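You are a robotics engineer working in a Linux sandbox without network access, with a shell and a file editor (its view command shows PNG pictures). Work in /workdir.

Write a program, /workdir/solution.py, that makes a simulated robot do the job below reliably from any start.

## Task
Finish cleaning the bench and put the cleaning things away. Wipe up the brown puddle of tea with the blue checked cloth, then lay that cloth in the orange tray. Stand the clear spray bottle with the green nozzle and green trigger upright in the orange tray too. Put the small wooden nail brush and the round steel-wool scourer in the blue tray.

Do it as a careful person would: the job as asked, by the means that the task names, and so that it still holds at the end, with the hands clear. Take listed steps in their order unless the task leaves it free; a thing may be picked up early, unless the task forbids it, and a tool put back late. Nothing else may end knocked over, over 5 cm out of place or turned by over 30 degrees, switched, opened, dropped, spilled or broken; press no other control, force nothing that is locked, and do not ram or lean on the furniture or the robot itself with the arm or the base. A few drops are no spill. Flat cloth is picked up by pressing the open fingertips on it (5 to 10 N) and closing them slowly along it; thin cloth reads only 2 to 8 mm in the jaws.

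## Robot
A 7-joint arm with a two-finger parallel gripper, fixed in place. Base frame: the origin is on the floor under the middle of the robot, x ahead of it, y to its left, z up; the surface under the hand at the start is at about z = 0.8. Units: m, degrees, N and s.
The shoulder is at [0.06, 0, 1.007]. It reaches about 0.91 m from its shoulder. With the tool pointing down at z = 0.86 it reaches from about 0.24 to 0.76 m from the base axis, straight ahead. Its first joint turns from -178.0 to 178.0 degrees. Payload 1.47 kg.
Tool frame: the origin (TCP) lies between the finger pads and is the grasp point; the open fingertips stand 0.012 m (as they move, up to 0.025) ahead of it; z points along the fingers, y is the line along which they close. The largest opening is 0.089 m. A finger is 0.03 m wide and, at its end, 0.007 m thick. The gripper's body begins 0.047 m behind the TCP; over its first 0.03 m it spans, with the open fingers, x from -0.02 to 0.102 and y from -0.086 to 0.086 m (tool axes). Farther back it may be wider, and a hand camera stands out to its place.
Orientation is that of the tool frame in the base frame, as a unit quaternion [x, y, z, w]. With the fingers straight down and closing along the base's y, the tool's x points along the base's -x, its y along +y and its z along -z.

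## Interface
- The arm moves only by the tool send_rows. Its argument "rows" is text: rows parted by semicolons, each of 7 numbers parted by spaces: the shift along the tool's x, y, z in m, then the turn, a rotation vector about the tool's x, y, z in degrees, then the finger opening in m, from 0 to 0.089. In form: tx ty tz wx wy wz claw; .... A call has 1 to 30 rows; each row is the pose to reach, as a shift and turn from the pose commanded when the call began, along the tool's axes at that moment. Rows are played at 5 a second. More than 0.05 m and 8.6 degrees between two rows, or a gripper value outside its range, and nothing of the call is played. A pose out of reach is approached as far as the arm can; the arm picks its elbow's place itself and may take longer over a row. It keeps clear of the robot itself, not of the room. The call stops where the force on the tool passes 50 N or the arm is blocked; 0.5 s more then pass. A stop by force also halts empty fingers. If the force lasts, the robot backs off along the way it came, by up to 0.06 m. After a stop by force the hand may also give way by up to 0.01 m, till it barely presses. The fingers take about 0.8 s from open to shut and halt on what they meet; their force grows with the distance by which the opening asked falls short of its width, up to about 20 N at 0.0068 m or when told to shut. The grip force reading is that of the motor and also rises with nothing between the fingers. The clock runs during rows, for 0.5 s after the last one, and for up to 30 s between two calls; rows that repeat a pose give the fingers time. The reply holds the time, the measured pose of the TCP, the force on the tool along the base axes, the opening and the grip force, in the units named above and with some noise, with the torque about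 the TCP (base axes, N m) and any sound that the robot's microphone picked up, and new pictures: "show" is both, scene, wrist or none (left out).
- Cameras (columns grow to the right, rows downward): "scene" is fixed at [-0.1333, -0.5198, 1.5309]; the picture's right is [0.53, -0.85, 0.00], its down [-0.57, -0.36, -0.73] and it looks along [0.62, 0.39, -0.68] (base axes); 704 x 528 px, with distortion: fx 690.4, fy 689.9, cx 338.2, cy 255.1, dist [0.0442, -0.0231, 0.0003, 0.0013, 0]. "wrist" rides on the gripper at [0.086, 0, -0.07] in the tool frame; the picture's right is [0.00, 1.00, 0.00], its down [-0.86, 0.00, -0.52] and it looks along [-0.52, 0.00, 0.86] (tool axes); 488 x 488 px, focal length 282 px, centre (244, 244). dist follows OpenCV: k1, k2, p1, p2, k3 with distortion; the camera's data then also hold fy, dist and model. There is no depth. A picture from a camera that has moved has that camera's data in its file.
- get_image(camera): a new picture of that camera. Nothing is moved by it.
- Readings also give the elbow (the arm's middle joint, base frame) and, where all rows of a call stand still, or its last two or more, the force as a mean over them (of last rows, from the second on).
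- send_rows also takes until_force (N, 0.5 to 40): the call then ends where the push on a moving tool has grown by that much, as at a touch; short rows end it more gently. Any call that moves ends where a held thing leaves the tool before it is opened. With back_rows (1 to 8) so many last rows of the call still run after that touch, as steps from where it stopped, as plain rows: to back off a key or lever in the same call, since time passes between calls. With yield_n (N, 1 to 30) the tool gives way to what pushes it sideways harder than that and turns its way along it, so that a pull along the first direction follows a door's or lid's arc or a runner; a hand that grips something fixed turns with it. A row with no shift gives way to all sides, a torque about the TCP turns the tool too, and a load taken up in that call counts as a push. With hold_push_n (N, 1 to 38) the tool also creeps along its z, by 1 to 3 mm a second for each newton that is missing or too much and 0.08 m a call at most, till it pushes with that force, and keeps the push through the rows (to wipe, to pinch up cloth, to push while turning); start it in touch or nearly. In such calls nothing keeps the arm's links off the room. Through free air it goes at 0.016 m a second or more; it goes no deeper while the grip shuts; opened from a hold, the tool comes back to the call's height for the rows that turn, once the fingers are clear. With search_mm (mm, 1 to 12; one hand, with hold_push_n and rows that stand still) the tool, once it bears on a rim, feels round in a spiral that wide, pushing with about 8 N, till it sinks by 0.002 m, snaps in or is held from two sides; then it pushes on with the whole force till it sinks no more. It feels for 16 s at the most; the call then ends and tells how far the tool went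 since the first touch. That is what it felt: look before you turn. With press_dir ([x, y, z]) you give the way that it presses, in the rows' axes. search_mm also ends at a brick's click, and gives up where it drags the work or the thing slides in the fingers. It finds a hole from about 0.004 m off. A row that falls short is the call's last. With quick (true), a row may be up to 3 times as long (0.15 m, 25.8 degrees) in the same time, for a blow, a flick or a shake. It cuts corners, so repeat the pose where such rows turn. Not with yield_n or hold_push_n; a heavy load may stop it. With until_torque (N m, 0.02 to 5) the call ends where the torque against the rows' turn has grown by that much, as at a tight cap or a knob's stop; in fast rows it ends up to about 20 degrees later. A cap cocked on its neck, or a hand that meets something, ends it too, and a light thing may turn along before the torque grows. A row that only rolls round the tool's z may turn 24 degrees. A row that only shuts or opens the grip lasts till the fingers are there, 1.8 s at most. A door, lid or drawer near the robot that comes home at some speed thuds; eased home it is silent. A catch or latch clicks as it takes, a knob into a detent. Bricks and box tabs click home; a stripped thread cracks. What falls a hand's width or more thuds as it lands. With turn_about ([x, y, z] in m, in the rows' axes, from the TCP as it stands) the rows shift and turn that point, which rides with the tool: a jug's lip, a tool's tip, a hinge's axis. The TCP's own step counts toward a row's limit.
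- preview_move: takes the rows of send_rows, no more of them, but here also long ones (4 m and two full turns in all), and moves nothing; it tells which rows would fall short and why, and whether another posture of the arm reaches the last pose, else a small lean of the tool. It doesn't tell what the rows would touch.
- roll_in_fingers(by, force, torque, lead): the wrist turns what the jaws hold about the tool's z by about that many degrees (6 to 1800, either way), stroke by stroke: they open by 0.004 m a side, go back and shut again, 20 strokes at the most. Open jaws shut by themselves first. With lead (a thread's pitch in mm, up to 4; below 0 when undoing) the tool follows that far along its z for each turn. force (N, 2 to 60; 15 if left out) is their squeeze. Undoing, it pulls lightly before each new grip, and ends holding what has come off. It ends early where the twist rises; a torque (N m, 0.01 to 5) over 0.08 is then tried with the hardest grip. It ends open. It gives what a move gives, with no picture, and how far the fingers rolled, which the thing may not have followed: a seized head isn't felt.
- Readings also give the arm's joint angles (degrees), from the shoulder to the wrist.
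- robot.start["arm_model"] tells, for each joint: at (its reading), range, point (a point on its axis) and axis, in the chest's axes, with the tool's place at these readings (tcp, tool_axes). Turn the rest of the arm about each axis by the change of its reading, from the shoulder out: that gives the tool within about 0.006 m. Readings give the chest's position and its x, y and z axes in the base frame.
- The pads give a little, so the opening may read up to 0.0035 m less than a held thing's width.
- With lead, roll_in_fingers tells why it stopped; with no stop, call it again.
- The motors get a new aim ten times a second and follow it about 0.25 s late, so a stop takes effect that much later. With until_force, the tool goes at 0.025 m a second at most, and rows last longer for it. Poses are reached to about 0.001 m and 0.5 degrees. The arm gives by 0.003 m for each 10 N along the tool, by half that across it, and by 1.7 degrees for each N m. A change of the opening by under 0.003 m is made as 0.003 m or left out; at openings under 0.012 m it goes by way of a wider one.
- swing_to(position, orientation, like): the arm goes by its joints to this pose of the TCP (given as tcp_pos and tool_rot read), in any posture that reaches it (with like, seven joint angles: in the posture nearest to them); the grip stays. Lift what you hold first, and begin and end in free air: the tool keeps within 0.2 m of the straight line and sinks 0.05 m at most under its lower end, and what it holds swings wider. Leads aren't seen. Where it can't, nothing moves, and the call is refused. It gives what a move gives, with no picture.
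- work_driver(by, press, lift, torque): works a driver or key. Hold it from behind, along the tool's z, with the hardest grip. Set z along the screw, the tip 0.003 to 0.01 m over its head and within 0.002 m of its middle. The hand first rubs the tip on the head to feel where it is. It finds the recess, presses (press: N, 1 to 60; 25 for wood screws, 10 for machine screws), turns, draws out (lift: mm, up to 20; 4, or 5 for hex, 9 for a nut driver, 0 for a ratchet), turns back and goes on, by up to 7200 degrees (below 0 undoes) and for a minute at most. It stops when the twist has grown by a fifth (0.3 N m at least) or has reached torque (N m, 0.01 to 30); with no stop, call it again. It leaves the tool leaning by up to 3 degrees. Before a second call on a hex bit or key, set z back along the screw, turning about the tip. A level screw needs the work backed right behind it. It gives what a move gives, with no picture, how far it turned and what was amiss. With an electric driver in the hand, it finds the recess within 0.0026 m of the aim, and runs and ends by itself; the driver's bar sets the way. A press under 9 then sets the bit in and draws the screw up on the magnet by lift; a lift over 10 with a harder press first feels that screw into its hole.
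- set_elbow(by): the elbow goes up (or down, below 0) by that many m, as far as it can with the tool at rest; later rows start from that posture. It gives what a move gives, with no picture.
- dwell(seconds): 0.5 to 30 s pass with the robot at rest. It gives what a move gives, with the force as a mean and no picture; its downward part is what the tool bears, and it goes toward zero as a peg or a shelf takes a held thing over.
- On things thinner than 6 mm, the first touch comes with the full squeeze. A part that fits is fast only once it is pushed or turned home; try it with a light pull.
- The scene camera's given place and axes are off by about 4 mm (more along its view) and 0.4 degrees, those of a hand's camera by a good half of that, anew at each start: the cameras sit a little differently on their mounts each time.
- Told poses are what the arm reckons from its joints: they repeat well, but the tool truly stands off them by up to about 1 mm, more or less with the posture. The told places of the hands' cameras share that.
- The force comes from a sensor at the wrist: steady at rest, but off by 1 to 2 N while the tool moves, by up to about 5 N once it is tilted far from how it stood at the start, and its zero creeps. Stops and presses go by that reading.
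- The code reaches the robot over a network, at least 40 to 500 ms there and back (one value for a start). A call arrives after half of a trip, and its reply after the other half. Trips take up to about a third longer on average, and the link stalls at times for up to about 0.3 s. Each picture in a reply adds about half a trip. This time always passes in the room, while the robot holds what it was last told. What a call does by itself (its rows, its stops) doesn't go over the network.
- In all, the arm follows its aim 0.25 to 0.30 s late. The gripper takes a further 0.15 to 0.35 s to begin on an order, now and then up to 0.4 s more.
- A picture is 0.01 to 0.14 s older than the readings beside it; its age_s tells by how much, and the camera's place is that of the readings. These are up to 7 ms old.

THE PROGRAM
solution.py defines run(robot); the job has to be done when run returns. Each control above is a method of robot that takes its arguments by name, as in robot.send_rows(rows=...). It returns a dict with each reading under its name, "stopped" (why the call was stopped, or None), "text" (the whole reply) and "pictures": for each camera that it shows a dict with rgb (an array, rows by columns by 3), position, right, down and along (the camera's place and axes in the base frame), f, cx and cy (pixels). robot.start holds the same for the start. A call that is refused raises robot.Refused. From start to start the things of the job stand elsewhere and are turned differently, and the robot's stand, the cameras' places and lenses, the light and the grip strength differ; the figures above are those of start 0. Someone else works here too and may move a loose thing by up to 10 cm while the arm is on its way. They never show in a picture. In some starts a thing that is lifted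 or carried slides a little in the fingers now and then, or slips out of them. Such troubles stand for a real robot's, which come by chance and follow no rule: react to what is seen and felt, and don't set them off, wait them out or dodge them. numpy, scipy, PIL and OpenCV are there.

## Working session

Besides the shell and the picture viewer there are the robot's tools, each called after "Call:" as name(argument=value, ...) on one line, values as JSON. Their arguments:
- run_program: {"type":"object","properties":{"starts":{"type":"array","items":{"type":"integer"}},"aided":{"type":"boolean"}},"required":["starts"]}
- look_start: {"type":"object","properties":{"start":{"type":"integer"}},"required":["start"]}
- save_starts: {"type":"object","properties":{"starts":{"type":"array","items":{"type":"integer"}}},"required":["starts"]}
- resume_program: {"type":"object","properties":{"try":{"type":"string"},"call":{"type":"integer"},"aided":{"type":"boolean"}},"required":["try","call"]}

Start 0 reads:
time: 0.0
tcp_pos: [0.382, -0.0866, 1.0874]
tool_rot: [0.0, 1.0, 0.0, 0.001]
wrist_force: [0.0, 0.0, 0.0]
torque: [0.0, 0.0, 0.0]
finger_gap: 0.0888
grasp_force: 0.0
joint angles: [-35.9, -29.4, 15.5, 123.4, 7.5, 85.0, 157.1]
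elbow: [-0.013, 0.0701, 1.2871]
chest position: [0.0001, 0.0, 1.0069]
chest axes: [[1.0, -0.0002, 0.0], [0.0002, 1.0, 0.0], [0.0, 0.0, 1.0]]
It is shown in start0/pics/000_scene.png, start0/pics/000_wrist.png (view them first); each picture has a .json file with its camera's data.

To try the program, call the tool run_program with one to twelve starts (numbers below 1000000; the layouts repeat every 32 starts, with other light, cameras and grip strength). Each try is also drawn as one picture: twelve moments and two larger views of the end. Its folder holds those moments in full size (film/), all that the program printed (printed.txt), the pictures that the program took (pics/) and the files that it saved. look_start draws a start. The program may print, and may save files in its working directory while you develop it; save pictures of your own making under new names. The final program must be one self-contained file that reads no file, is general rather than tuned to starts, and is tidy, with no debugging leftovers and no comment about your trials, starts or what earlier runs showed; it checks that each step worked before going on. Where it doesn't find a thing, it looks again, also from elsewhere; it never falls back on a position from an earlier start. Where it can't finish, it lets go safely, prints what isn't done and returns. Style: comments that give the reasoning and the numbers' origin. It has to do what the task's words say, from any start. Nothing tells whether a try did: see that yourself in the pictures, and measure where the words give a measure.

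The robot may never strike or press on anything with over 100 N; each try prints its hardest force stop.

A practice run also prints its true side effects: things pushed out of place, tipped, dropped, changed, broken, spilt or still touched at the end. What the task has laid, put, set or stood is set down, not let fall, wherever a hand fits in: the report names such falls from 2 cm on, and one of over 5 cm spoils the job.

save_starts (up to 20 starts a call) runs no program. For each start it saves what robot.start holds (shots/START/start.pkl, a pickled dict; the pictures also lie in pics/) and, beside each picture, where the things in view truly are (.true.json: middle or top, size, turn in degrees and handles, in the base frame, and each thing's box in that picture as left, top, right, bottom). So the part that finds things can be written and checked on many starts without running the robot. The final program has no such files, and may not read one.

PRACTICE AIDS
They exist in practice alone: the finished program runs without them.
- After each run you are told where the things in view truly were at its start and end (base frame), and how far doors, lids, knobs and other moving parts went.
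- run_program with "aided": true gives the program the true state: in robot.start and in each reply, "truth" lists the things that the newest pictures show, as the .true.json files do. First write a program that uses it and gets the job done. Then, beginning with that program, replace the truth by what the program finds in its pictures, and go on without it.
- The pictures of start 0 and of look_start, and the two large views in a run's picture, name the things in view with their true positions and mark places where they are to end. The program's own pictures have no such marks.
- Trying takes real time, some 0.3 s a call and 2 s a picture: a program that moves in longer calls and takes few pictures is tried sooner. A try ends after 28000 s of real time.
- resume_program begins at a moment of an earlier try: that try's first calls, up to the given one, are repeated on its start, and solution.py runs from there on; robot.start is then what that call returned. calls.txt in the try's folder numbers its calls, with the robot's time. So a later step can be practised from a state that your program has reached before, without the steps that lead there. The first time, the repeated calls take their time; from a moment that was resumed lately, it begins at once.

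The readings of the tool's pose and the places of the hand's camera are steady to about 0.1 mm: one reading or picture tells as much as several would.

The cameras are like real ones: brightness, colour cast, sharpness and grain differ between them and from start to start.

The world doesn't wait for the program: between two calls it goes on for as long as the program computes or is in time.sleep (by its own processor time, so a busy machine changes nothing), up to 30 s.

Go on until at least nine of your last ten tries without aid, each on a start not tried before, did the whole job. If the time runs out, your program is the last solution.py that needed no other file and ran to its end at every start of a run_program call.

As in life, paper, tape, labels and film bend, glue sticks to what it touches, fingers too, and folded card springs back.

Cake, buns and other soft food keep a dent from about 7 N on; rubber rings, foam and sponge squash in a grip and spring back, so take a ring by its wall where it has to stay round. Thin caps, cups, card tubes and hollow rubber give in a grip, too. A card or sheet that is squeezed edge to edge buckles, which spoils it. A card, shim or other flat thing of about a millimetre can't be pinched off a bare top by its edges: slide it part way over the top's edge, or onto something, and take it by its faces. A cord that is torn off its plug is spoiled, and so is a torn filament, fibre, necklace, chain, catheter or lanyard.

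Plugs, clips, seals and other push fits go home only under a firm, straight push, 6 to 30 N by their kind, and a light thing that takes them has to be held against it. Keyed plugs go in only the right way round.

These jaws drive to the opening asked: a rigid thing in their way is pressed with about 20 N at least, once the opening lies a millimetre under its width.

```bash
cd /workdir; ls -laR . | head -50; cat start0/pics/*.json; nproc; free -g; python3 -c "import cv2, scipy, numpy, sys; print(cv2.__version__, scipy.__version__, numpy.__version__, sys.version)"; pip list 2>/dev/null
```

```text
.:
total 16
drwxr-xr-x  4 agent agent 4096 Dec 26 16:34 .
drwxr-xr-x 22 root  root  4096 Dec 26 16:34 ..
drwxr-xr-x  2 agent agent 4096 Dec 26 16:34 pics
drwxr-xr-x  3 agent agent 4096 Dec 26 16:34 start0

./pics:
total 8
drwxr-xr-x 2 agent agent 4096 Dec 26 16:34 .
drwxr-xr-x 4 agent agent 4096 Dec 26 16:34 ..

./start0:
total 12
drwxr-xr-x 3 agent agent 4096 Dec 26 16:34 .
drwxr-xr-x 4 agent agent 4096 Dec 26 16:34 ..
drwxr-xr-x 2 agent agent 4096 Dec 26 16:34 pics

./start0/pics:
total 828
drwxr-xr-x 2 agent agent   4096 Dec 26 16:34 .
drwxr-xr-x 3 agent agent   4096 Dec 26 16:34 ..
-rw-r--r-- 1 agent agent    278 Jan  1  1970 000_scene.json
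-rw-r--r-- 1 agent agent 483417 Jan  1  1970 000_scene.png
-rw-r--r-- 1 agent agent    194 Jan  1  1970 000_wrist.json
-rw-r--r-- 1 agent agent 343922 Jan  1  1970 000_wrist.png
{"position": [-0.1333, -0.5198, 1.5309], "right": [0.5323, -0.8465, 0.0], "down": [-0.5749, -0.3615, -0.7341], "along": [0.6214, 0.3908, -0.6791], "f": 690.4, "cx": 338.2, "cy": 255.1, "fy": 689.9, "dist": [0.0442, -0.0231, 0.0003, 0.0013, 0], "model": "radial", "age_s": 0.095}{"position": [0.2965, -0.0872, 1.158], "right": [0.0002, 1.0, -0.002], "down": [0.8551, 0.0009, 0.5184], "along": [0.5184, -0.0019, -0.8551], "f": 281.8, "cx": 244.0, "cy": 244.0, "age_s": 0.09}2
               total        used        free      shared  buff/cache   available
Mem:               3           0           3           0           0           3
Swap:              0           0           0
4.12.0 1.16.1 2.3.5 3.13.15 (main, Aug  5 2026, 12:25:43) [GCC 15.3.0]
```

View /workdir/start0/pics/000_scene.png

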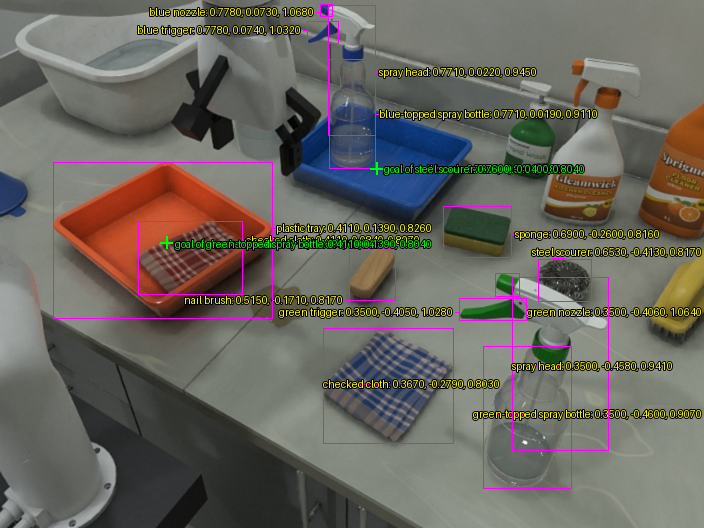

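View /workdir/start0/pics/000_wrist.png

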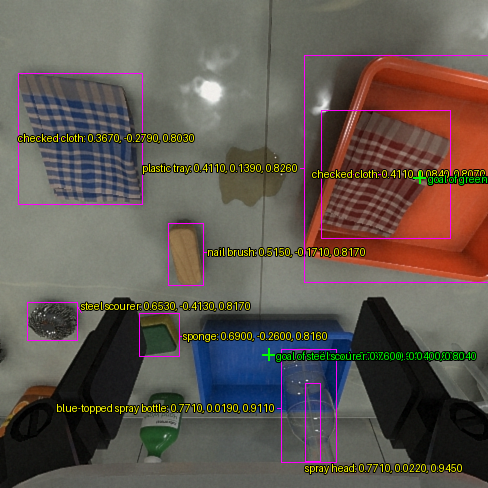

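Call:
save_starts(starts=[0,1,2,3,4,5,6,7,8,9,10,11,12,13,14,15,16,17,18,19])

```text
shots/0: start.pkl, pics/000_scene.true.json, pics/000_wrist.true.json
shots/1: start.pkl, pics/000_scene.true.json, pics/000_wrist.true.json
shots/2: start.pkl, pics/000_scene.true.json, pics/000_wrist.true.json
shots/3: start.pkl, pics/000_scene.true.json, pics/000_wrist.true.json
shots/4: start.pkl, pics/000_scene.true.json, pics/000_wrist.true.json
shots/5: start.pkl, pics/000_scene.true.json, pics/000_wrist.true.json
shots/6: start.pkl, pics/000_scene.true.json, pics/000_wrist.true.json
shots/7: start.pkl, pics/000_scene.true.json, pics/000_wrist.true.json
shots/8: start.pkl, pics/000_scene.true.json, pics/000_wrist.true.json
shots/9: start.pkl, pics/000_scene.true.json, pics/000_wrist.true.json
shots/10: start.pkl, pics/000_scene.true.json, pics/000_wrist.true.json
shots/11: start.pkl, pics/000_scene.true.json, pics/000_wrist.true.json
shots/12: start.pkl, pics/000_scene.true.json, pics/000_wrist.true.json
shots/13: start.pkl, pics/000_scene.true.json, pics/000_wrist.true.json
shots/14: start.pkl, pics/000_scene.true.json, pics/000_wrist.true.json
shots/15: start.pkl, pics/000_scene.true.json, pics/000_wrist.true.json
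shots/16: start.pkl, pics/000_scene.true.json, pics/000_wrist.true.json
shots/17: start.pkl, pics/000_scene.true.json, pics/000_wrist.true.json
shots/18: start.pkl, pics/000_scene.true.json, pics/000_wrist.true.json
shots/19: start.pkl, pics/000_scene.true.json, pics/000_wrist.true.json
```

```bash
cd /workdir; ls -R shots/0; cat shots/0/pics/000_scene.true.json; echo; cat shots/0/pics/000_wrist.true.json; echo; python3 -c "
import pickle
s=pickle.load(open('shots/0/start.pkl','rb'))
for k,v in s.items():
    if k=='pictures':
        for c,p in v.items(): print(c,{a:(b if a!='rgb' else b.shape) for a,b in p.items()})
    else: print(k,repr(v))
"
```

```text
shots/0:
pics
start.pkl

shots/0/pics:
000_scene.json
000_scene.png
000_scene.true.json
000_wrist.json
000_wrist.png
000_wrist.true.json
{"time_s": 0.0, "things": [{"name": "checked cloth", "centre": [0.367, -0.279, 0.803], "corners": [[0.444, -0.229, 0.801], [0.306, -0.22, 0.81], [0.293, -0.331, 0.804], [0.434, -0.341, 0.805]], "top_z": 0.813, "own_corners": [[0.434, -0.341, 0.805], [0.437, -0.337, 0.806], [0.419, -0.339, 0.809], [0.418, -0.334, 0.808]], "lies_open": 0.26, "box": [323, 328, 453, 443]}, {"name": "tray", "top": [0.411, 0.139, 0.804], "size": [0.23, 0.186], "yaw": -100.0}, {"name": "green-topped spray bottle", "centre": [0.35, -0.46, 0.907], "size": [0.079, 0.079, 0.214], "yaw": -90.0, "tilt": 0, "foot_top_z": [0.8, 1.014], "box": [483, 346, 571, 488]}, {"name": "nail brush", "centre": [0.515, -0.171, 0.817], "size": [0.095, 0.036, 0.034], "yaw": -177.0, "tilt": 0, "foot_top_z": [0.8, 0.834], "box": [349, 248, 395, 300]}, {"name": "tray", "top": [0.76, -0.04, 0.804], "size": [0.23, 0.186], "yaw": -90.0}, {"name": "steel scourer", "centre": [0.653, -0.413, 0.817], "size": [0.074, 0.074, 0.035], "yaw":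 26.0, "tilt": 0, "foot_top_z": [0.8, 0.835], "box": [538, 259, 591, 301]}, {"name": "green nozzle", "centre": [0.35, -0.406, 1.064], "handles": [[0.35, -0.405, 1.064]], "moves": "turns", "axis": [0.0, -1.0, 0.0], "pivot": [0.35, -0.41, 1.064], "now": 0.0, "shut_open": [0.0, 90.0], "box": [495, 273, 519, 296]}, {"name": "green trigger", "centre": [0.35, -0.405, 1.028], "handles": [[0.35, -0.39, 1.016]], "moves": "turns", "axis": [-1.0, 0.0, 0.0], "pivot": [0.35, -0.424, 1.056], "now": -0.0, "shut_open": [0.0, 30.0], "box": [459, 298, 526, 320]}, {"name": "checked cloth", "centre": [0.411, 0.084, 0.807], "corners": [[0.496, 0.119, 0.805], [0.362, 0.152, 0.814], [0.329, 0.046, 0.808], [0.466, 0.011, 0.809]], "top_z": 0.817, "own_corners": [[0.466, 0.011, 0.809], [0.47, 0.015, 0.81], [0.452, 0.015, 0.813], [0.451, 0.021, 0.813]], "lies_open": 0.27, "box": [138, 221, 242, 294]}, {"name": "plastic tray", "centre": [0.411, 0.139, 0.826], "size": [0.27, 0.226, 0.053], "yaw": -100.0, "tilt": 0, "foot_top_z": [0.8, 0.853], "box": [53, 162, 272, 318]}, {"name": "spray head", "centre": [0.35, -0.458, 0.941], "size": [0.085, 0.034, 0.263], "yaw": -90.0, "tilt": 0, "foot_top_z": [0.81, 1.072], "box": [512, 277, 608, 450]}, {"name": "spray head", "centre": [0.771, 0.022, 0.945], "size": [0.085, 0.034, 0.263], "yaw": -97.0, "tilt": 0, "foot_top_z": [0.814, 1.076], "box": [328, 5, 375, 135]}, {"name": "blue nozzle", "centre": [0.778, 0.073, 1.068], "handles": [[0.778, 0.074, 1.068]], "moves": "turns", "axis": [-0.12, -0.99, 0.0], "pivot": [0.777, 0.069, 1.068], "now": 0.0, "shut_open": [0.0, 90.0], "box": [320, 4, 332, 16]}, {"name": "blue trigger", "centre": [0.778, 0.074, 1.032], "handles": [[0.78, 0.089, 1.02]], "moves": "turns", "axis": [-0.99, 0.12, 0.0], "pivot": [0.775, 0.055, 1.06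], "now": -0.0, "shut_open": [0.0, 30.0], "box": [307, 21, 338, 43]}, {"name": "sponge", "centre": [0.69, -0.26, 0.816], "corners": [[0.729, -0.298, 0.803], [0.71, -0.21, 0.803], [0.651, -0.223, 0.803], [0.67, -0.31, 0.829]], "top_z": 0.832, "box": [443, 206, 511, 257]}, {"name": "blue-topped spray bottle", "centre": [0.771, 0.019, 0.911], "size": [0.079, 0.079, 0.214], "yaw": -97.0, "tilt": 0, "foot_top_z": [0.804, 1.018], "box": [329, 59, 375, 168]}]}
{"time_s": 0.0, "things": [{"name": "checked cloth", "centre": [0.367, -0.279, 0.803], "corners": [[0.444, -0.229, 0.801], [0.306, -0.22, 0.81], [0.293, -0.331, 0.804], [0.434, -0.341, 0.805]], "top_z": 0.813, "own_corners": [[0.434, -0.341, 0.805], [0.437, -0.337, 0.806], [0.419, -0.339, 0.809], [0.418, -0.334, 0.808]], "lies_open": 0.26, "box": [18, 73, 142, 204]}, {"name": "tray", "top": [0.411, 0.139, 0.804], "size": [0.23, 0.186], "yaw": -100.0}, {"name": "green-topped spray bottle", "centre": [0.35, -0.46, 0.907], "size": [0.079, 0.079, 0.214], "yaw": -90.0, "tilt": 0, "foot_top_z": [0.8, 1.014]}, {"name": "nail brush", "centre": [0.515, -0.171, 0.817], "size": [0.095, 0.036, 0.034], "yaw": -177.0, "tilt": 0, "foot_top_z": [0.8, 0.834], "box": [168, 223, 203, 285]}, {"name": "tray", "top": [0.76, -0.04, 0.804], "size": [0.23, 0.186], "yaw": -90.0}, {"name": "steel scourer", "centre": [0.653, -0.413, 0.817], "size": [0.074, 0.074, 0.035], "yaw": 26.0, "tilt": 0, "foot_top_z": [0.8, 0.835], "box": [27, 302, 77, 340]}, {"name": "green nozzle", "centre": [0.35, -0.406, 1.064], "handles": [[0.35, -0.405, 1.064]], "moves": "turns", "axis": [0.0, -1.0, 0.0], "pivot": [0.35, -0.41, 1.064], "now": 0.0, "shut_open": [0.0, 90.0]}, {"name": "green trigger", "centre": [0.35, -0.405, 1.028], "handles": [[0.35, -0.39, 1.016]], "moves":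 "turns", "axis": [-1.0, 0.0, 0.0], "pivot": [0.35, -0.424, 1.056], "now": -0.0, "shut_open": [0.0, 30.0]}, {"name": "checked cloth", "centre": [0.411, 0.084, 0.807], "corners": [[0.496, 0.119, 0.805], [0.362, 0.152, 0.814], [0.329, 0.046, 0.808], [0.466, 0.011, 0.809]], "top_z": 0.817, "own_corners": [[0.466, 0.011, 0.809], [0.47, 0.015, 0.81], [0.452, 0.015, 0.813], [0.451, 0.021, 0.813]], "lies_open": 0.27, "box": [321, 110, 450, 238]}, {"name": "plastic tray", "centre": [0.411, 0.139, 0.826], "size": [0.27, 0.226, 0.053], "yaw": -100.0, "tilt": 0, "foot_top_z": [0.8, 0.853], "box": [304, 55, 488, 282]}, {"name": "spray head", "centre": [0.35, -0.458, 0.941], "size": [0.085, 0.034, 0.263], "yaw": -90.0, "tilt": 0, "foot_top_z": [0.81, 1.072]}, {"name": "spray head", "centre": [0.771, 0.022, 0.945], "size": [0.085, 0.034, 0.263], "yaw": -97.0, "tilt": 0, "foot_top_z": [0.814, 1.076], "box": [305, 383, 320, 461]}, {"name": "blue nozzle", "centre": [0.778, 0.073, 1.068], "handles": [[0.778, 0.074, 1.068]], "moves": "turns", "axis": [-0.12, -0.99, 0.0], "pivot": [0.777, 0.069, 1.068], "now": 0.0, "shut_open": [0.0, 90.0]}, {"name": "blue trigger", "centre": [0.778, 0.074, 1.032], "handles": [[0.78, 0.089, 1.02]], "moves": "turns", "axis": [-0.99, 0.12, 0.0], "pivot": [0.775, 0.055, 1.06], "now": -0.0, "shut_open": [0.0, 30.0]}, {"name": "sponge", "centre": [0.69, -0.26, 0.816], "corners": [[0.729, -0.298, 0.803], [0.71, -0.21, 0.803], [0.651, -0.223, 0.803], [0.67, -0.31, 0.829]], "top_z": 0.832, "box": [139, 313, 179, 356]}, {"name": "blue-topped spray bottle", "centre": [0.771, 0.019, 0.911], "size": [0.079, 0.079, 0.214], "yaw": -97.0, "tilt": 0, "foot_top_z": [0.804, 1.018], "box": [281, 349, 336, 462]}]}
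stopped None
text 'time: 0.0\ntcp_pos: [0.382, -0.0866, 1.0874]\ntool_rot: [0.0, 1.0, 0.0, 0.001]\nwrist_force: [0.0, 0.0, 0.0]\ntorque: [0.0, 0.0, 0.0]\nfinger_gap: 0.0888\ngrasp_force: 0.0\njoint angles: [-35.9, -29.4, 15.5, 123.4, 7.5, 85.0, 157.1]\nelbow: [-0.013, 0.0701, 1.2871]\nchest position: [0.0001, 0.0, 1.0069]\nchest axes: [[1.0, -0.0002, 0.0], [0.0002, 1.0, 0.0], [0.0, 0.0, 1.0]]'
time 0.0
tcp_pos [0.382, -0.0866, 1.0874]
tool_rot [0.0, 1.0, 0.0, 0.001]
wrist_force [0.0, 0.0, 0.0]
torque [0.0, 0.0, 0.0]
finger_gap 0.0888
grasp_force 0.0
joint angles [-35.9, -29.4, 15.5, 123.4, 7.5, 85.0, 157.1]
elbow [-0.013, 0.0701, 1.2871]
chest position [0.0001, 0.0, 1.0069]
chest axes [[1.0, -0.0002, 0.0], [0.0002, 1.0, 0.0], [0.0, 0.0, 1.0]]
scene {'position': array([-0.1333, -0.5198,  1.5309]), 'right': array([ 0.5323, -0.8465,  0.    ]), 'down': array([-0.5749, -0.3615, -0.7341]), 'along': array([ 0.6214,  0.3908, -0.6791]), 'f': 690.4, 'cx': 338.2, 'cy': 255.1, 'fy': 689.9, 'dist': array([ 0.0442, -0.0231,  0.0003,  0.0013,  0.    ]), 'model': 'radial', 'age_s': 0.095, 'rgb': (528, 704, 3)}
wrist {'position': array([ 0.2965, -0.0872,  1.158 ]), 'right': array([ 2.e-04,  1.e+00, -2.e-03]), 'down': array([0.8551, 0.0009, 0.5184]), 'along': array([ 0.5184, -0.0019, -0.8551]), 'f': 281.8, 'cx': 244.0, 'cy': 244.0, 'age_s': 0.09, 'rgb': (488, 488, 3)}
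arm_model {'at': [-35.87, -29.38, 15.46, 123.44, 7.53, 84.99, 157.07], 'range': [[-175.0, 175.0], [-116.0, 118.0], [-175.0, 175.0], [-3.0, 181.0], [-175.0, 175.0], [-95.0, 178.0], [-175.0, 175.0]], 'point': [[0.06, 0.0, 0.0], [0.06, 0.0, 0.0], [-0.0565, 0.0842, 0.2553], [-0.0125, 0.0697, 0.2801], [0.3117, -0.0566, 0.3273], [0.3117, -0.0566, 0.3273], [0.3818, -0.0864, 0.2304]], 'axis': [[0.0, 0.0, 1.0], [0.586, 0.8103, 0.0], [-0.3975, 0.2874, 0.8714], [0.3765, 0.9171, -0.1308], [0.9173, -0.3888, -0.0858], [0.3902, 0.9207, -0.0002], [0.0014, -0.0008, -1.0]], 'slides': [False, False, False, False, False, False, False], 'tcp': [0.382, -0.0865, 0.0806], 'tool_axes': [[-1.0, 0.0007, -0.0014], [0.0007, 1.0, -0.0008], [0.0014, -0.0008, -1.0]]}
```

```bash
cd /workdir; mkdir -p dev view; cat > dev/mont.py <<'E'
import sys, cv2, numpy as np
def mont(files, out, cols=2, scale=1.0, labels=None):
    ims=[]
    for i,f in enumerate(files):
        im=cv2.imread(f) if isinstance(f,str) else f.copy()
        if scale!=1: im=cv2.resize(im,None,fx=scale,fy=scale,interpolation=cv2.INTER_AREA if scale<1 else cv2.INTER_CUBIC)
        lab=labels[i] if labels else (f[-32:] if isinstance(f,str) else str(i))
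        cv2.putText(im,lab,(4,14),cv2.FONT_HERSHEY_SIMPLEX,0.45,(0,255,255),1)
        ims.append(im)
    h=max(i.shape[0] for i in ims); w=max(i.shape[1] for i in ims)
    rows=(len(ims)+cols-1)//cols
    M=np.zeros((rows*h,cols*w,3),np.uint8)
    for i,im in enumerate(ims):
        M[(i//cols)*h:(i//cols)*h+im.shape[0],(i%cols)*w:(i%cols)*w+im.shape[1]]=im
    cv2.imwrite(out,M)
if __name__=='__main__':
    mont(sys.argv[4:],sys.argv[1],int(sys.argv[2]),float(sys.argv[3]))
E
python3 dev/mont.py view/m1.png 3 0.9 shots/{0,1,2,3,4,5}/pics/000_scene.png
python3 dev/mont.py view/m2.png 3 0.9 shots/{6,7,8,9,10,11}/pics/000_scene.png
python3 dev/mont.py view/m3.png 3 0.9 shots/{12,13,14,15,16,17}/pics/000_scene.png
```

```text
(no output)
```

View /workdir/view/m1.png

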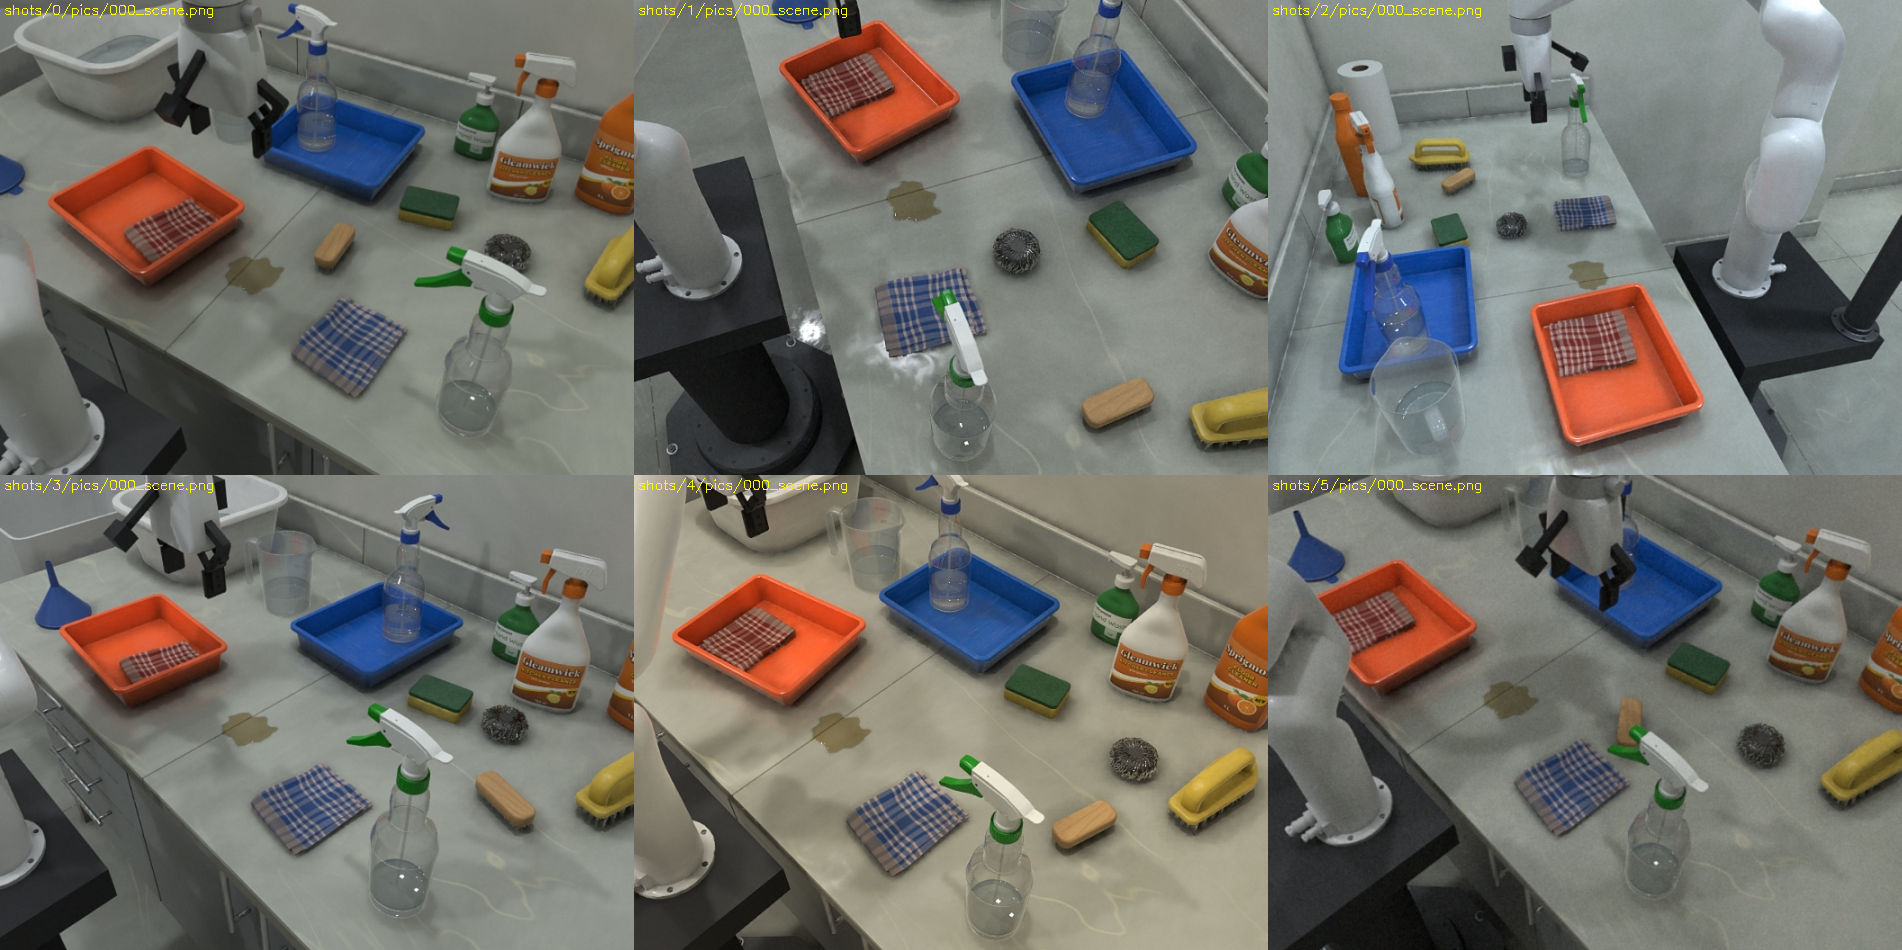

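View /workdir/view/m2.png

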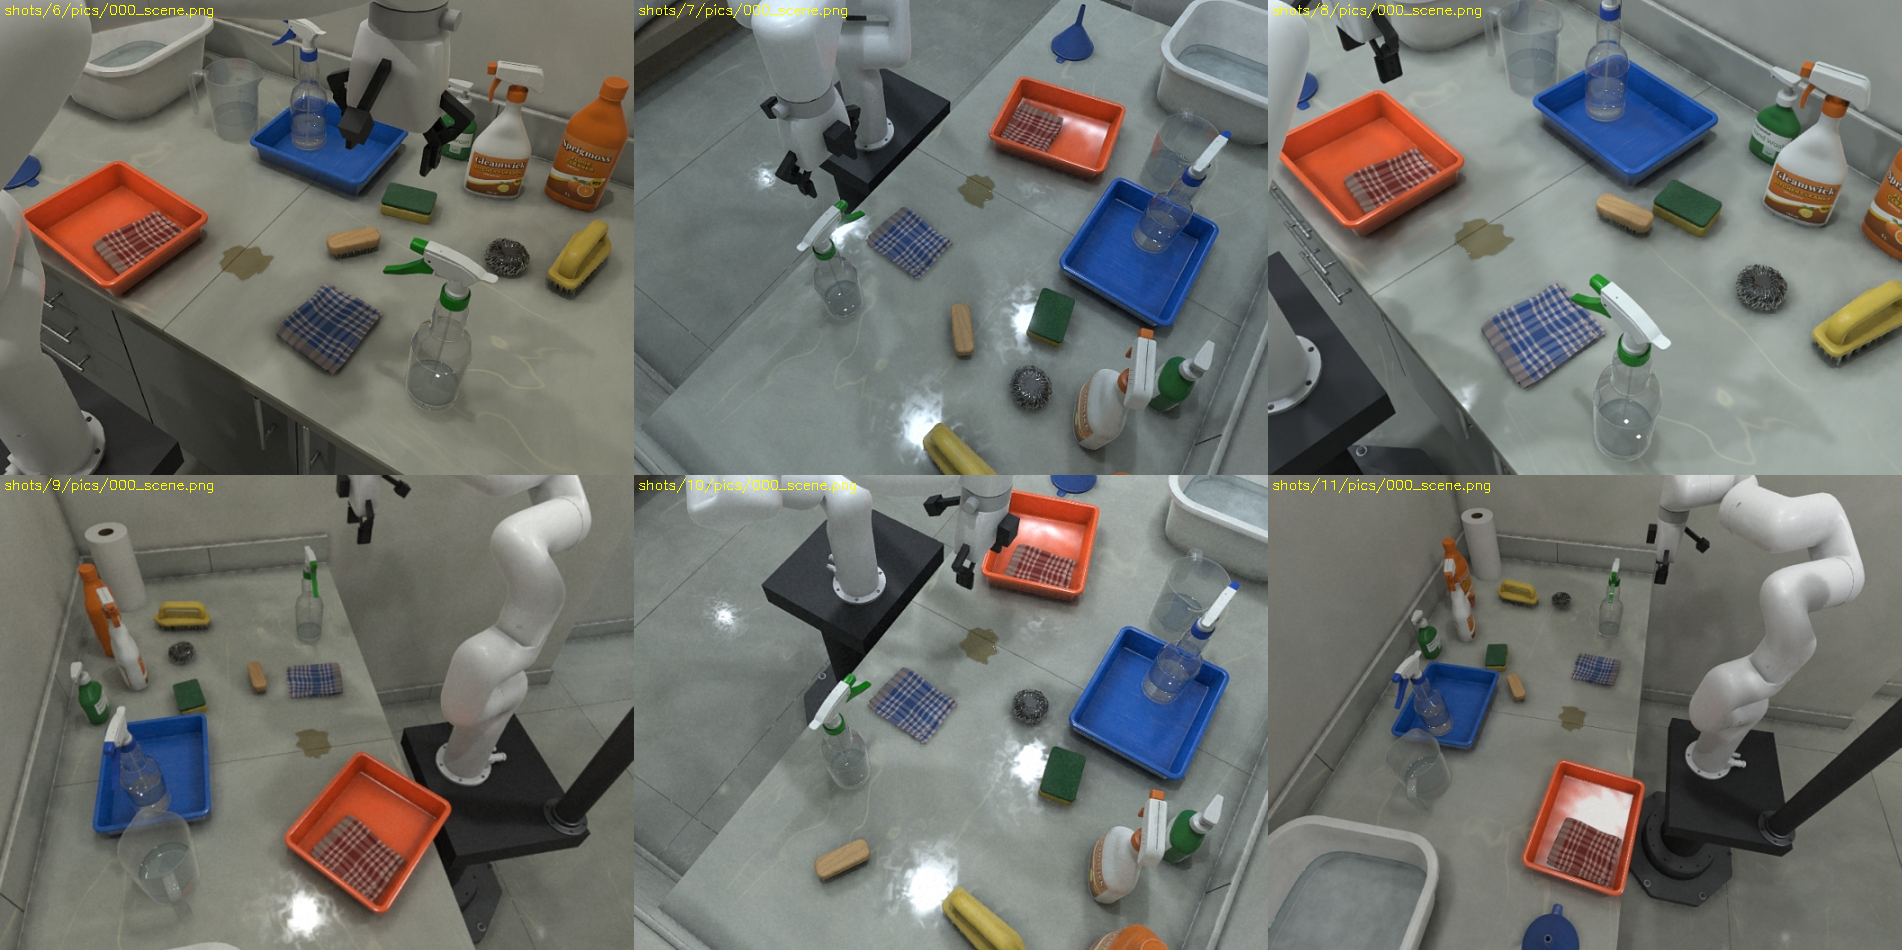

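View /workdir/view/m3.png

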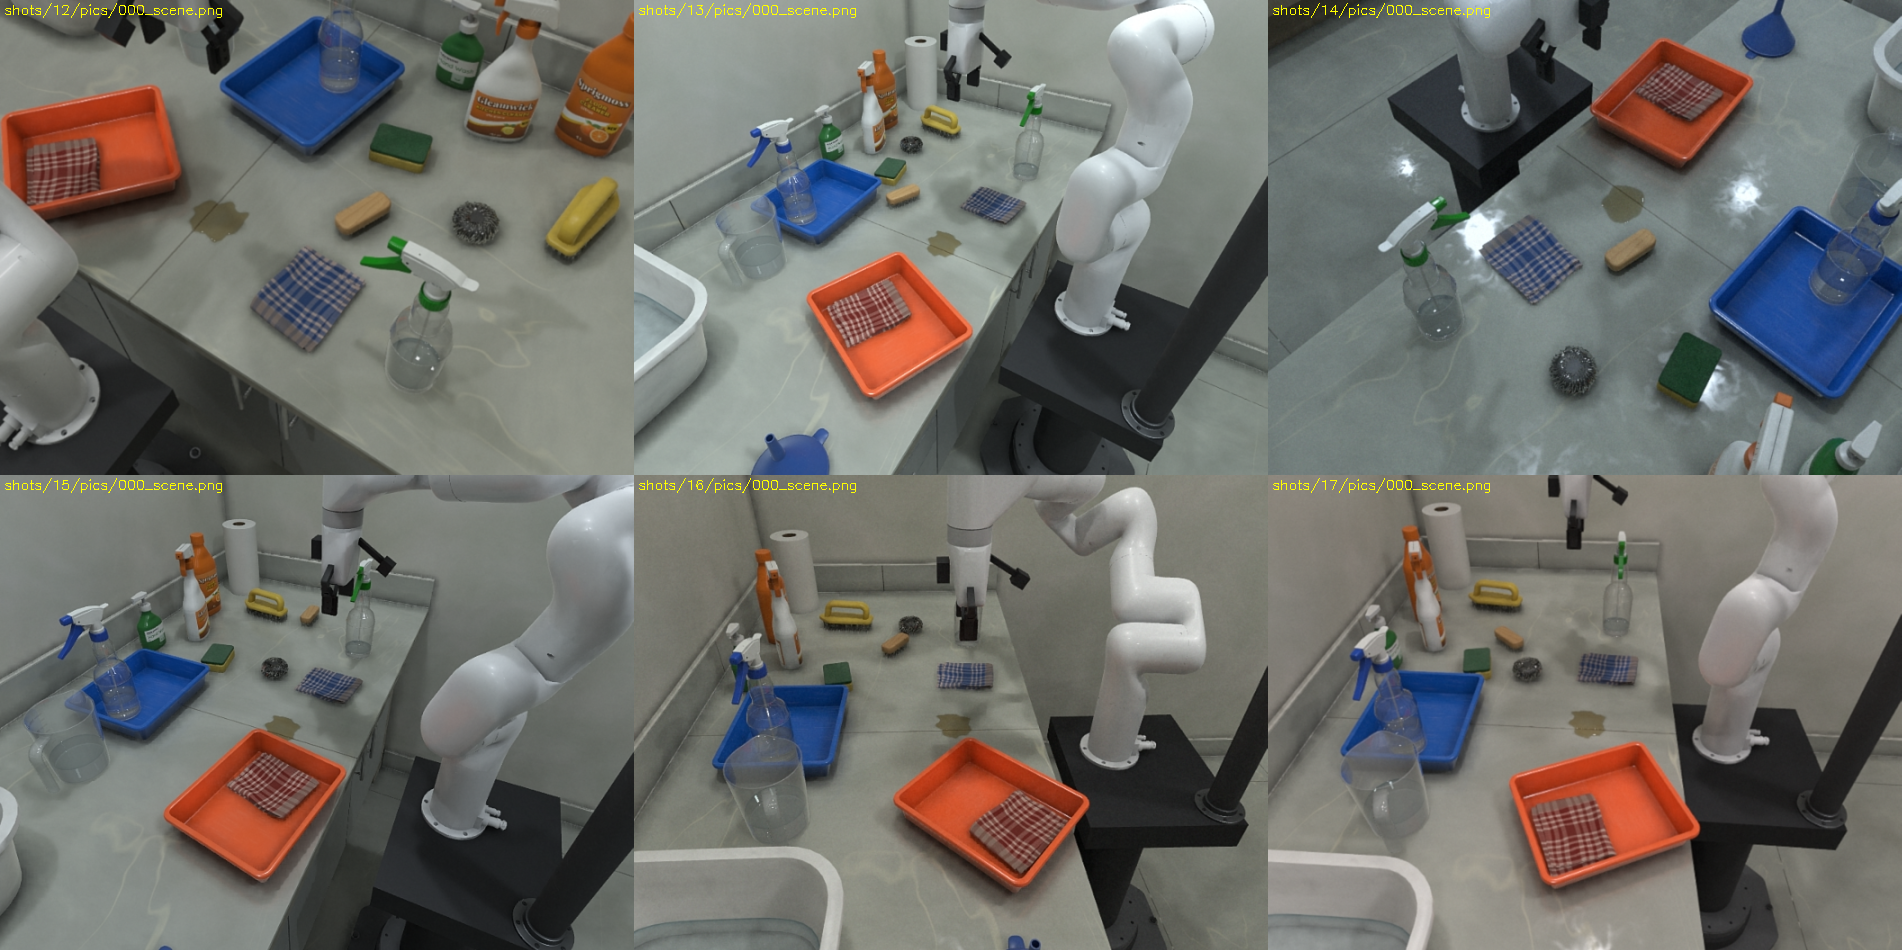

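Call:
save_starts(starts=[20,21,22,23,24,25,26,27,28,29,30,31,32,33,34,35,36,37,38,39])

```text
shots/20: start.pkl, pics/000_scene.true.json, pics/000_wrist.true.json
shots/21: start.pkl, pics/000_scene.true.json, pics/000_wrist.true.json
shots/22: start.pkl, pics/000_scene.true.json, pics/000_wrist.true.json
shots/23: start.pkl, pics/000_scene.true.json, pics/000_wrist.true.json
shots/24: start.pkl, pics/000_scene.true.json, pics/000_wrist.true.json
shots/25: start.pkl, pics/000_scene.true.json, pics/000_wrist.true.json
shots/26: start.pkl, pics/000_scene.true.json, pics/000_wrist.true.json
shots/27: start.pkl, pics/000_scene.true.json, pics/000_wrist.true.json
shots/28: start.pkl, pics/000_scene.true.json, pics/000_wrist.true.json
shots/29: start.pkl, pics/000_scene.true.json, pics/000_wrist.true.json
shots/30: start.pkl, pics/000_scene.true.json, pics/000_wrist.true.json
shots/31: start.pkl, pics/000_scene.true.json, pics/000_wrist.true.json
shots/32: start.pkl, pics/000_scene.true.json, pics/000_wrist.true.json
shots/33: start.pkl, pics/000_scene.true.json, pics/000_wrist.true.json
shots/34: start.pkl, pics/000_scene.true.json, pics/000_wrist.true.json
shots/35: start.pkl, pics/000_scene.true.json, pics/000_wrist.true.json
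shots/36: start.pkl, pics/000_scene.true.json, pics/000_wrist.true.json
shots/37: start.pkl, pics/000_scene.true.json, pics/000_wrist.true.json
shots/38: start.pkl, pics/000_scene.true.json, pics/000_wrist.true.json
shots/39: start.pkl, pics/000_scene.true.json, pics/000_wrist.true.json
```

```bash
cd /workdir; cat > dev/tab.py <<'E'
import json,pickle,glob,numpy as np
for s in range(40):
    st=pickle.load(open(f'shots/{s}/start.pkl','rb'))
    T=json.load(open(f'shots/{s}/pics/000_scene.true.json'))['things']
    def g(n): return [t for t in T if t['name']==n]
    def f(t): 
        c=t.get('centre',t.get('top'))
        return '%.3f %.3f'%(c[0],c[1])+(' y%4d'%t['yaw'] if 'yaw' in t else '')
    out=f'{s:2d} tcp '+' '.join('%.2f'%v for v in st['tcp_pos'])+' sh%.3f'%st['chest position'][2]
    for n,k in [('checked cloth','C'),('green-topped spray bottle','G'),('nail brush','B'),('steel scourer','S'),('tray','T'),('blue-topped spray bottle','BB')]:
        out+=f' |{k} '+','.join(f(t) for t in sorted(g(n),key=lambda t:t.get('centre',t.get('top'))[1]))
    print(out)
names=set()
for s in range(40):
    for t in json.load(open(f'shots/{s}/pics/000_scene.true.json'))['things']: names.add((t['name'],tuple(t.get('size',())),tuple(t.get('foot_top_z',()))))
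for n in sorted(names): print(n)
E
python3 dev/tab.py
```

```text
 0 tcp 0.38 -0.09 1.09 sh1.007 |C 0.367 -0.279,0.411 0.084 |G 0.350 -0.460 y -90 |B 0.515 -0.171 y-177 |S 0.653 -0.413 y  26 |T 0.760 -0.040 y -90,0.411 0.139 y-100 |BB 0.771 0.019 y -97
 1 tcp 0.37 0.15 1.06 sh1.007 |C 0.367 -0.229,0.383 0.262 |G 0.350 -0.410 y -90 |B 0.552 -0.447 y-177 |S 0.526 -0.184 y  95 |T 0.760 0.010 y -90,0.408 0.213 y 106 |BB 0.771 0.069 y -97
 2 tcp 0.47 -0.24 1.09 sh1.007 |C 0.367 -0.229 |G 0.350 -0.410 y -90 |B 0.661 -0.409 y-143 |S 0.549 -0.206 y 152 |T 0.430 0.198 y -86 |BB 
 3 tcp 0.41 -0.05 1.09 sh1.007 |C 0.417 -0.279,0.449 0.160 |G 0.400 -0.460 y -90 |B 0.616 -0.468 y  75 |S 0.762 -0.373 y -86 |T 0.802 -0.054 y 178,0.442 0.214 y -94 |BB 
 4 tcp 0.37 0.14 1.12 sh1.007 |C 0.317 -0.229,0.384 0.254 |G 0.300 -0.410 y -90 |B 0.477 -0.420 y 163 |S 0.629 -0.404 y  36 |T 0.710 0.010 y -90,0.404 0.203 y 101 |BB 0.721 0.069 y -97
 5 tcp 0.45 -0.12 1.05 sh1.007 |C 0.317 -0.229 |G 0.300 -0.410 y -90 |B 0.458 -0.219 y-141 |S 0.583 -0.384 y -92 |T 0.710 0.010 y -90,0.297 0.238 y  89 |BB 0.721 0.069 y -97
 6 tcp 0.45 -0.28 1.15 sh1.007 |C 0.417 -0.229 |G 0.400 -0.410 y -90 |B 0.587 -0.176 y -41 |S 0.702 -0.414 y -15 |T 0.810 0.010 y -90,0.384 0.201 y -97 |BB 
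 7 tcp 0.29 -0.31 1.07 sh1.007 |C 0.367 -0.229 |G 0.350 -0.410 y -90 |B 0.570 -0.329 y -50 |S 0.724 -0.344 y-177 |T 0.760 0.010 y -90,0.470 0.212 y-169 |BB 
 8 tcp 0.37 0.12 1.08 sh1.007 |C 0.367 -0.229,0.367 0.160 |G 0.350 -0.410 y -90 |B 0.602 -0.155 y -74 |S 0.653 -0.388 y  13 |T 0.760 0.010 y -90,0.355 0.214 y -88 |BB 0.771 0.069 y -97
 9 tcp 0.24 -0.43 1.13 sh1.007 |C 0.367 -0.279 |G 0.350 -0.460 y -90 |B 0.517 -0.300 y -84 |S 0.709 -0.435 y  -7 |T 0.346 0.165 y  42 |BB 
10 tcp 0.39 -0.04 1.05 sh1.007 |C 0.367 -0.229,0.422 0.210 |G 0.350 -0.410 y -90 |B 0.441 -0.552 y  58 |S 0.571 -0.113 y  99 |T 0.760 0.010 y -90,0.396 0.258 y -73 |BB 0.771 0.069 y -97
11 tcp 0.27 -0.39 1.08 sh1.007 |C 0.417 -0.229 |G 0.400 -0.410 y -90 |B 0.644 -0.097 y -58 |S 0.594 -0.537 y -33 |T 0.810 0.010 y -90,0.368 0.281 y  83 |BB 
12 tcp 0.41 -0.03 1.15 sh1.007 |C 0.367 -0.229,0.341 0.239 |G 0.350 -0.410 y -90 |B 0.531 -0.228 y 157 |S 0.614 -0.382 y  64 |T 0.729 -0.008 y 170,0.389 0.212 y 140 |BB 
13 tcp 0.48 -0.20 1.10 sh1.007 |C 0.367 -0.179 |G 0.350 -0.360 y -90 |B 0.589 -0.076 y-115 |S 0.723 -0.321 y-164 |T 0.760 0.060 y -90,0.378 0.289 y -24 |BB 
14 tcp 0.36 -0.07 1.11 sh1.007 |C 0.417 -0.229,0.362 0.260 |G 0.400 -0.410 y -90 |B 0.541 -0.111 y-101 |S 0.614 -0.330 y 164 |T 0.810 0.010 y -90,0.378 0.208 y  96 |BB 
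15 tcp 0.39 -0.17 1.07 sh1.007 |C 0.417 -0.229,0.397 0.131 |G 0.400 -0.410 y -90 |B 0.605 -0.541 y -89 |S 0.574 -0.227 y-103 |T 0.810 0.010 y -90,0.395 0.186 y -99 |BB 
16 tcp 0.39 -0.00 1.07 sh1.007 |C 0.367 -0.229,0.315 0.269 |G 0.350 -0.410 y -90 |B 0.552 -0.372 y-125 |S 0.513 -0.497 y-113 |T 0.760 0.010 y -90,0.362 0.241 y 138 |BB 0.771 0.070 y -97
17 tcp 0.40 -0.25 1.11 sh1.007 |C 0.317 -0.179 |G 0.300 -0.360 y -90 |B 0.581 -0.274 y 137 |S 0.514 -0.147 y  -3 |T 0.710 0.060 y -90,0.326 0.272 y  25 |BB 
18 tcp 0.44 -0.24 1.10 sh1.007 |C 0.367 -0.229 |G 0.350 -0.410 y -90 |B 0.553 -0.226 y -61 |S 0.623 -0.350 y  56 |T 0.760 0.010 y -90,0.376 0.166 y  -4 |BB 
19 tcp 0.47 -0.22 1.06 sh1.007 |C 0.417 -0.179 |G 0.400 -0.360 y -90 |B 0.497 -0.302 y  83 |S 0.629 -0.079 y -59 |T 0.810 0.060 y -90,0.430 0.323 y -89 |BB 
20 tcp 0.45 -0.04 1.14 sh1.007 |C 0.367 -0.229,0.433 0.198 |G 0.350 -0.410 y -90 |B 0.518 -0.097 y  24 |S 0.707 -0.394 y  69 |T 0.760 0.010 y -90,0.409 0.248 y -75 |BB 0.771 0.069 y -97
21 tcp 0.36 0.15 1.13 sh1.007 |C 0.421 0.169 |G 0.537 0.029 y -45 |B 0.433 0.364 y-164 |S 0.665 0.075 y -45 |T 0.172 0.503 y-138,0.534 0.594 y  34 |BB 
22 tcp 0.43 -0.10 1.09 sh1.007 |C 0.317 -0.179 |G 0.300 -0.360 y -90 |B 0.450 -0.293 y-111 |S 0.623 -0.314 y 149 |T 0.676 0.041 y 172,0.358 0.312 y  74 |BB 0.733 0.022 y 165
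23 tcp 0.36 0.01 1.10 sh1.007 |C 0.367 -0.229,0.366 0.147 |G 0.350 -0.410 y -90 |B 0.514 -0.481 y -90 |S 0.586 -0.336 y  -2 |T 0.760 0.010 y -90,0.368 0.202 y-103 |BB 
24 tcp 0.44 -0.02 1.13 sh1.007 |C 0.317 -0.279,0.396 0.122 |G 0.300 -0.460 y -90 |B 0.457 -0.377 y 153 |S 0.510 -0.229 y-154 |T 0.732 -0.045 y-180,0.355 0.158 y -52 |BB 0.792 -0.056 y 173
25 tcp 0.40 -0.04 1.05 sh1.007 |C 0.417 -0.229,0.505 0.154 |G 0.400 -0.410 y -90 |B 0.621 -0.385 y 100 |S 0.749 -0.370 y  66 |T 0.810 0.010 y -90,0.481 0.204 y -75 |BB 
26 tcp 0.42 0.07 1.13 sh1.007 |C 0.367 -0.229,0.461 0.174 |G 0.350 -0.410 y -90 |B 0.458 -0.398 y-165 |S 0.622 -0.399 y  63 |T 0.760 0.010 y -90,0.406 0.174 y -10 |BB 0.771 0.069 y -97
27 tcp 0.45 -0.11 1.09 sh1.007 |C 0.317 -0.229 |G 0.300 -0.410 y -90 |B 0.429 -0.382 y-178 |S 0.467 -0.503 y 122 |T 0.754 0.001 y-178,0.332 0.256 y 170 |BB 0.814 -0.008 y 175
28 tcp 0.39 0.02 1.05 sh1.007 |C 0.317 -0.229,0.285 0.310 |G 0.300 -0.410 y -90 |B 0.454 -0.201 y -86 |S 0.418 -0.416 y  40 |T 0.735 -0.006 y  -4,0.280 0.255 y  74 |BB 0.676 0.008 y -11
29 tcp 0.33 -0.33 1.15 sh1.007 |C 0.367 -0.279 |G 0.350 -0.460 y -90 |B 0.531 -0.208 y -61 |S 0.525 -0.446 y   3 |T 0.796 -0.061 y-174,0.394 0.183 y  75 |BB 
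30 tcp 0.44 -0.14 1.14 sh1.007 |C 0.417 -0.229,0.366 0.149 |G 0.400 -0.410 y -90 |B 0.558 -0.477 y  56 |S 0.726 -0.386 y-110 |T 0.810 0.010 y -90,0.418 0.166 y-173 |BB 
31 tcp 0.38 -0.26 1.07 sh1.007 |C 0.317 -0.279 |G 0.300 -0.460 y -90 |B 0.440 -0.197 y 128 |S 0.564 -0.403 y-110 |T 0.710 -0.040 y -90,0.403 0.206 y  90 |BB 
32 tcp 0.47 -0.15 1.12 sh1.007 |C 0.367 -0.279,0.411 0.084 |G 0.350 -0.460 y -90 |B 0.515 -0.171 y-177 |S 0.653 -0.413 y  26 |T 0.760 -0.040 y -90,0.411 0.139 y-100 |BB 0.771 0.019 y -97
33 tcp 0.45 -0.23 1.06 sh1.007 |C 0.367 -0.229 |G 0.350 -0.410 y -90 |B 0.552 -0.447 y-177 |S 0.526 -0.184 y  95 |T 0.408 0.213 y 106 |BB 
34 tcp 0.25 -0.30 1.06 sh1.007 |C 0.367 -0.229 |G 0.350 -0.410 y -90 |B 0.661 -0.409 y-143 |S 0.549 -0.206 y 152 |T 0.430 0.198 y -86 |BB 
35 tcp 0.40 -0.30 1.08 sh1.007 |C 0.417 -0.279 |G 0.400 -0.460 y -90 |B 0.616 -0.468 y  75 |S 0.762 -0.373 y -86 |T 0.802 -0.054 y 178,0.442 0.214 y -94 |BB 
36 tcp 0.39 -0.02 1.09 sh1.007 |C 0.317 -0.229,0.384 0.254 |G 0.300 -0.410 y -90 |B 0.477 -0.420 y 163 |S 0.629 -0.404 y  36 |T 0.710 0.010 y -90,0.404 0.203 y 101 |BB 0.721 0.069 y -97
37 tcp 0.22 -0.31 1.08 sh1.007 |C 0.317 -0.229 |G 0.300 -0.410 y -90 |B 0.458 -0.219 y-141 |S 0.583 -0.384 y -92 |T 0.710 0.010 y -90,0.297 0.238 y  89 |BB 
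38 tcp 0.43 -0.18 1.08 sh1.007 |C 0.417 -0.229,0.388 0.146 |G 0.400 -0.410 y -90 |B 0.587 -0.176 y -41 |S 0.702 -0.414 y -15 |T 0.810 0.010 y -90,0.384 0.201 y -97 |BB 
39 tcp 0.45 -0.11 1.09 sh1.007 |C 0.367 -0.229,0.419 0.191 |G 0.350 -0.410 y -90 |B 0.570 -0.329 y -50 |S 0.724 -0.344 y-177 |T 0.760 0.010 y -90,0.470 0.212 y-169 |BB 0.771 0.069 y -97
('blue nozzle', (), ())
('blue trigger', (), ())
('blue-topped spray bottle', (0.079, 0.079, 0.214), (0.804, 1.018))
('checked cloth', (), ())
('funnel', (0.135, 0.115, 0.125), (0.8, 0.925))
('green nozzle', (), ())
('green trigger', (), ())
('green-topped spray bottle', (0.079, 0.079, 0.214), (0.8, 1.014))
('kitchen cleaner', (0.111, 0.058, 0.27), (0.8, 1.07))
('kitchen cleaner trigger', (), ())
('measuring jug', (0.173, 0.12, 0.145), (0.8, 0.945))
('nail brush', (0.095, 0.036, 0.034), (0.8, 0.834))
('plastic tray', (0.27, 0.226, 0.053), (0.8, 0.853))
('scrubbing brush', (0.163, 0.063, 0.084), (0.8, 0.884))
('soap dispenser pump', (), ())
('sponge', (), ())
('spray head', (0.085, 0.034, 0.263), (0.81, 1.072))
('spray head', (0.085, 0.034, 0.263), (0.814, 1.076))
('steel scourer', (0.074, 0.074, 0.035), (0.8, 0.835))
('tray', (0.23, 0.186), ())
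```

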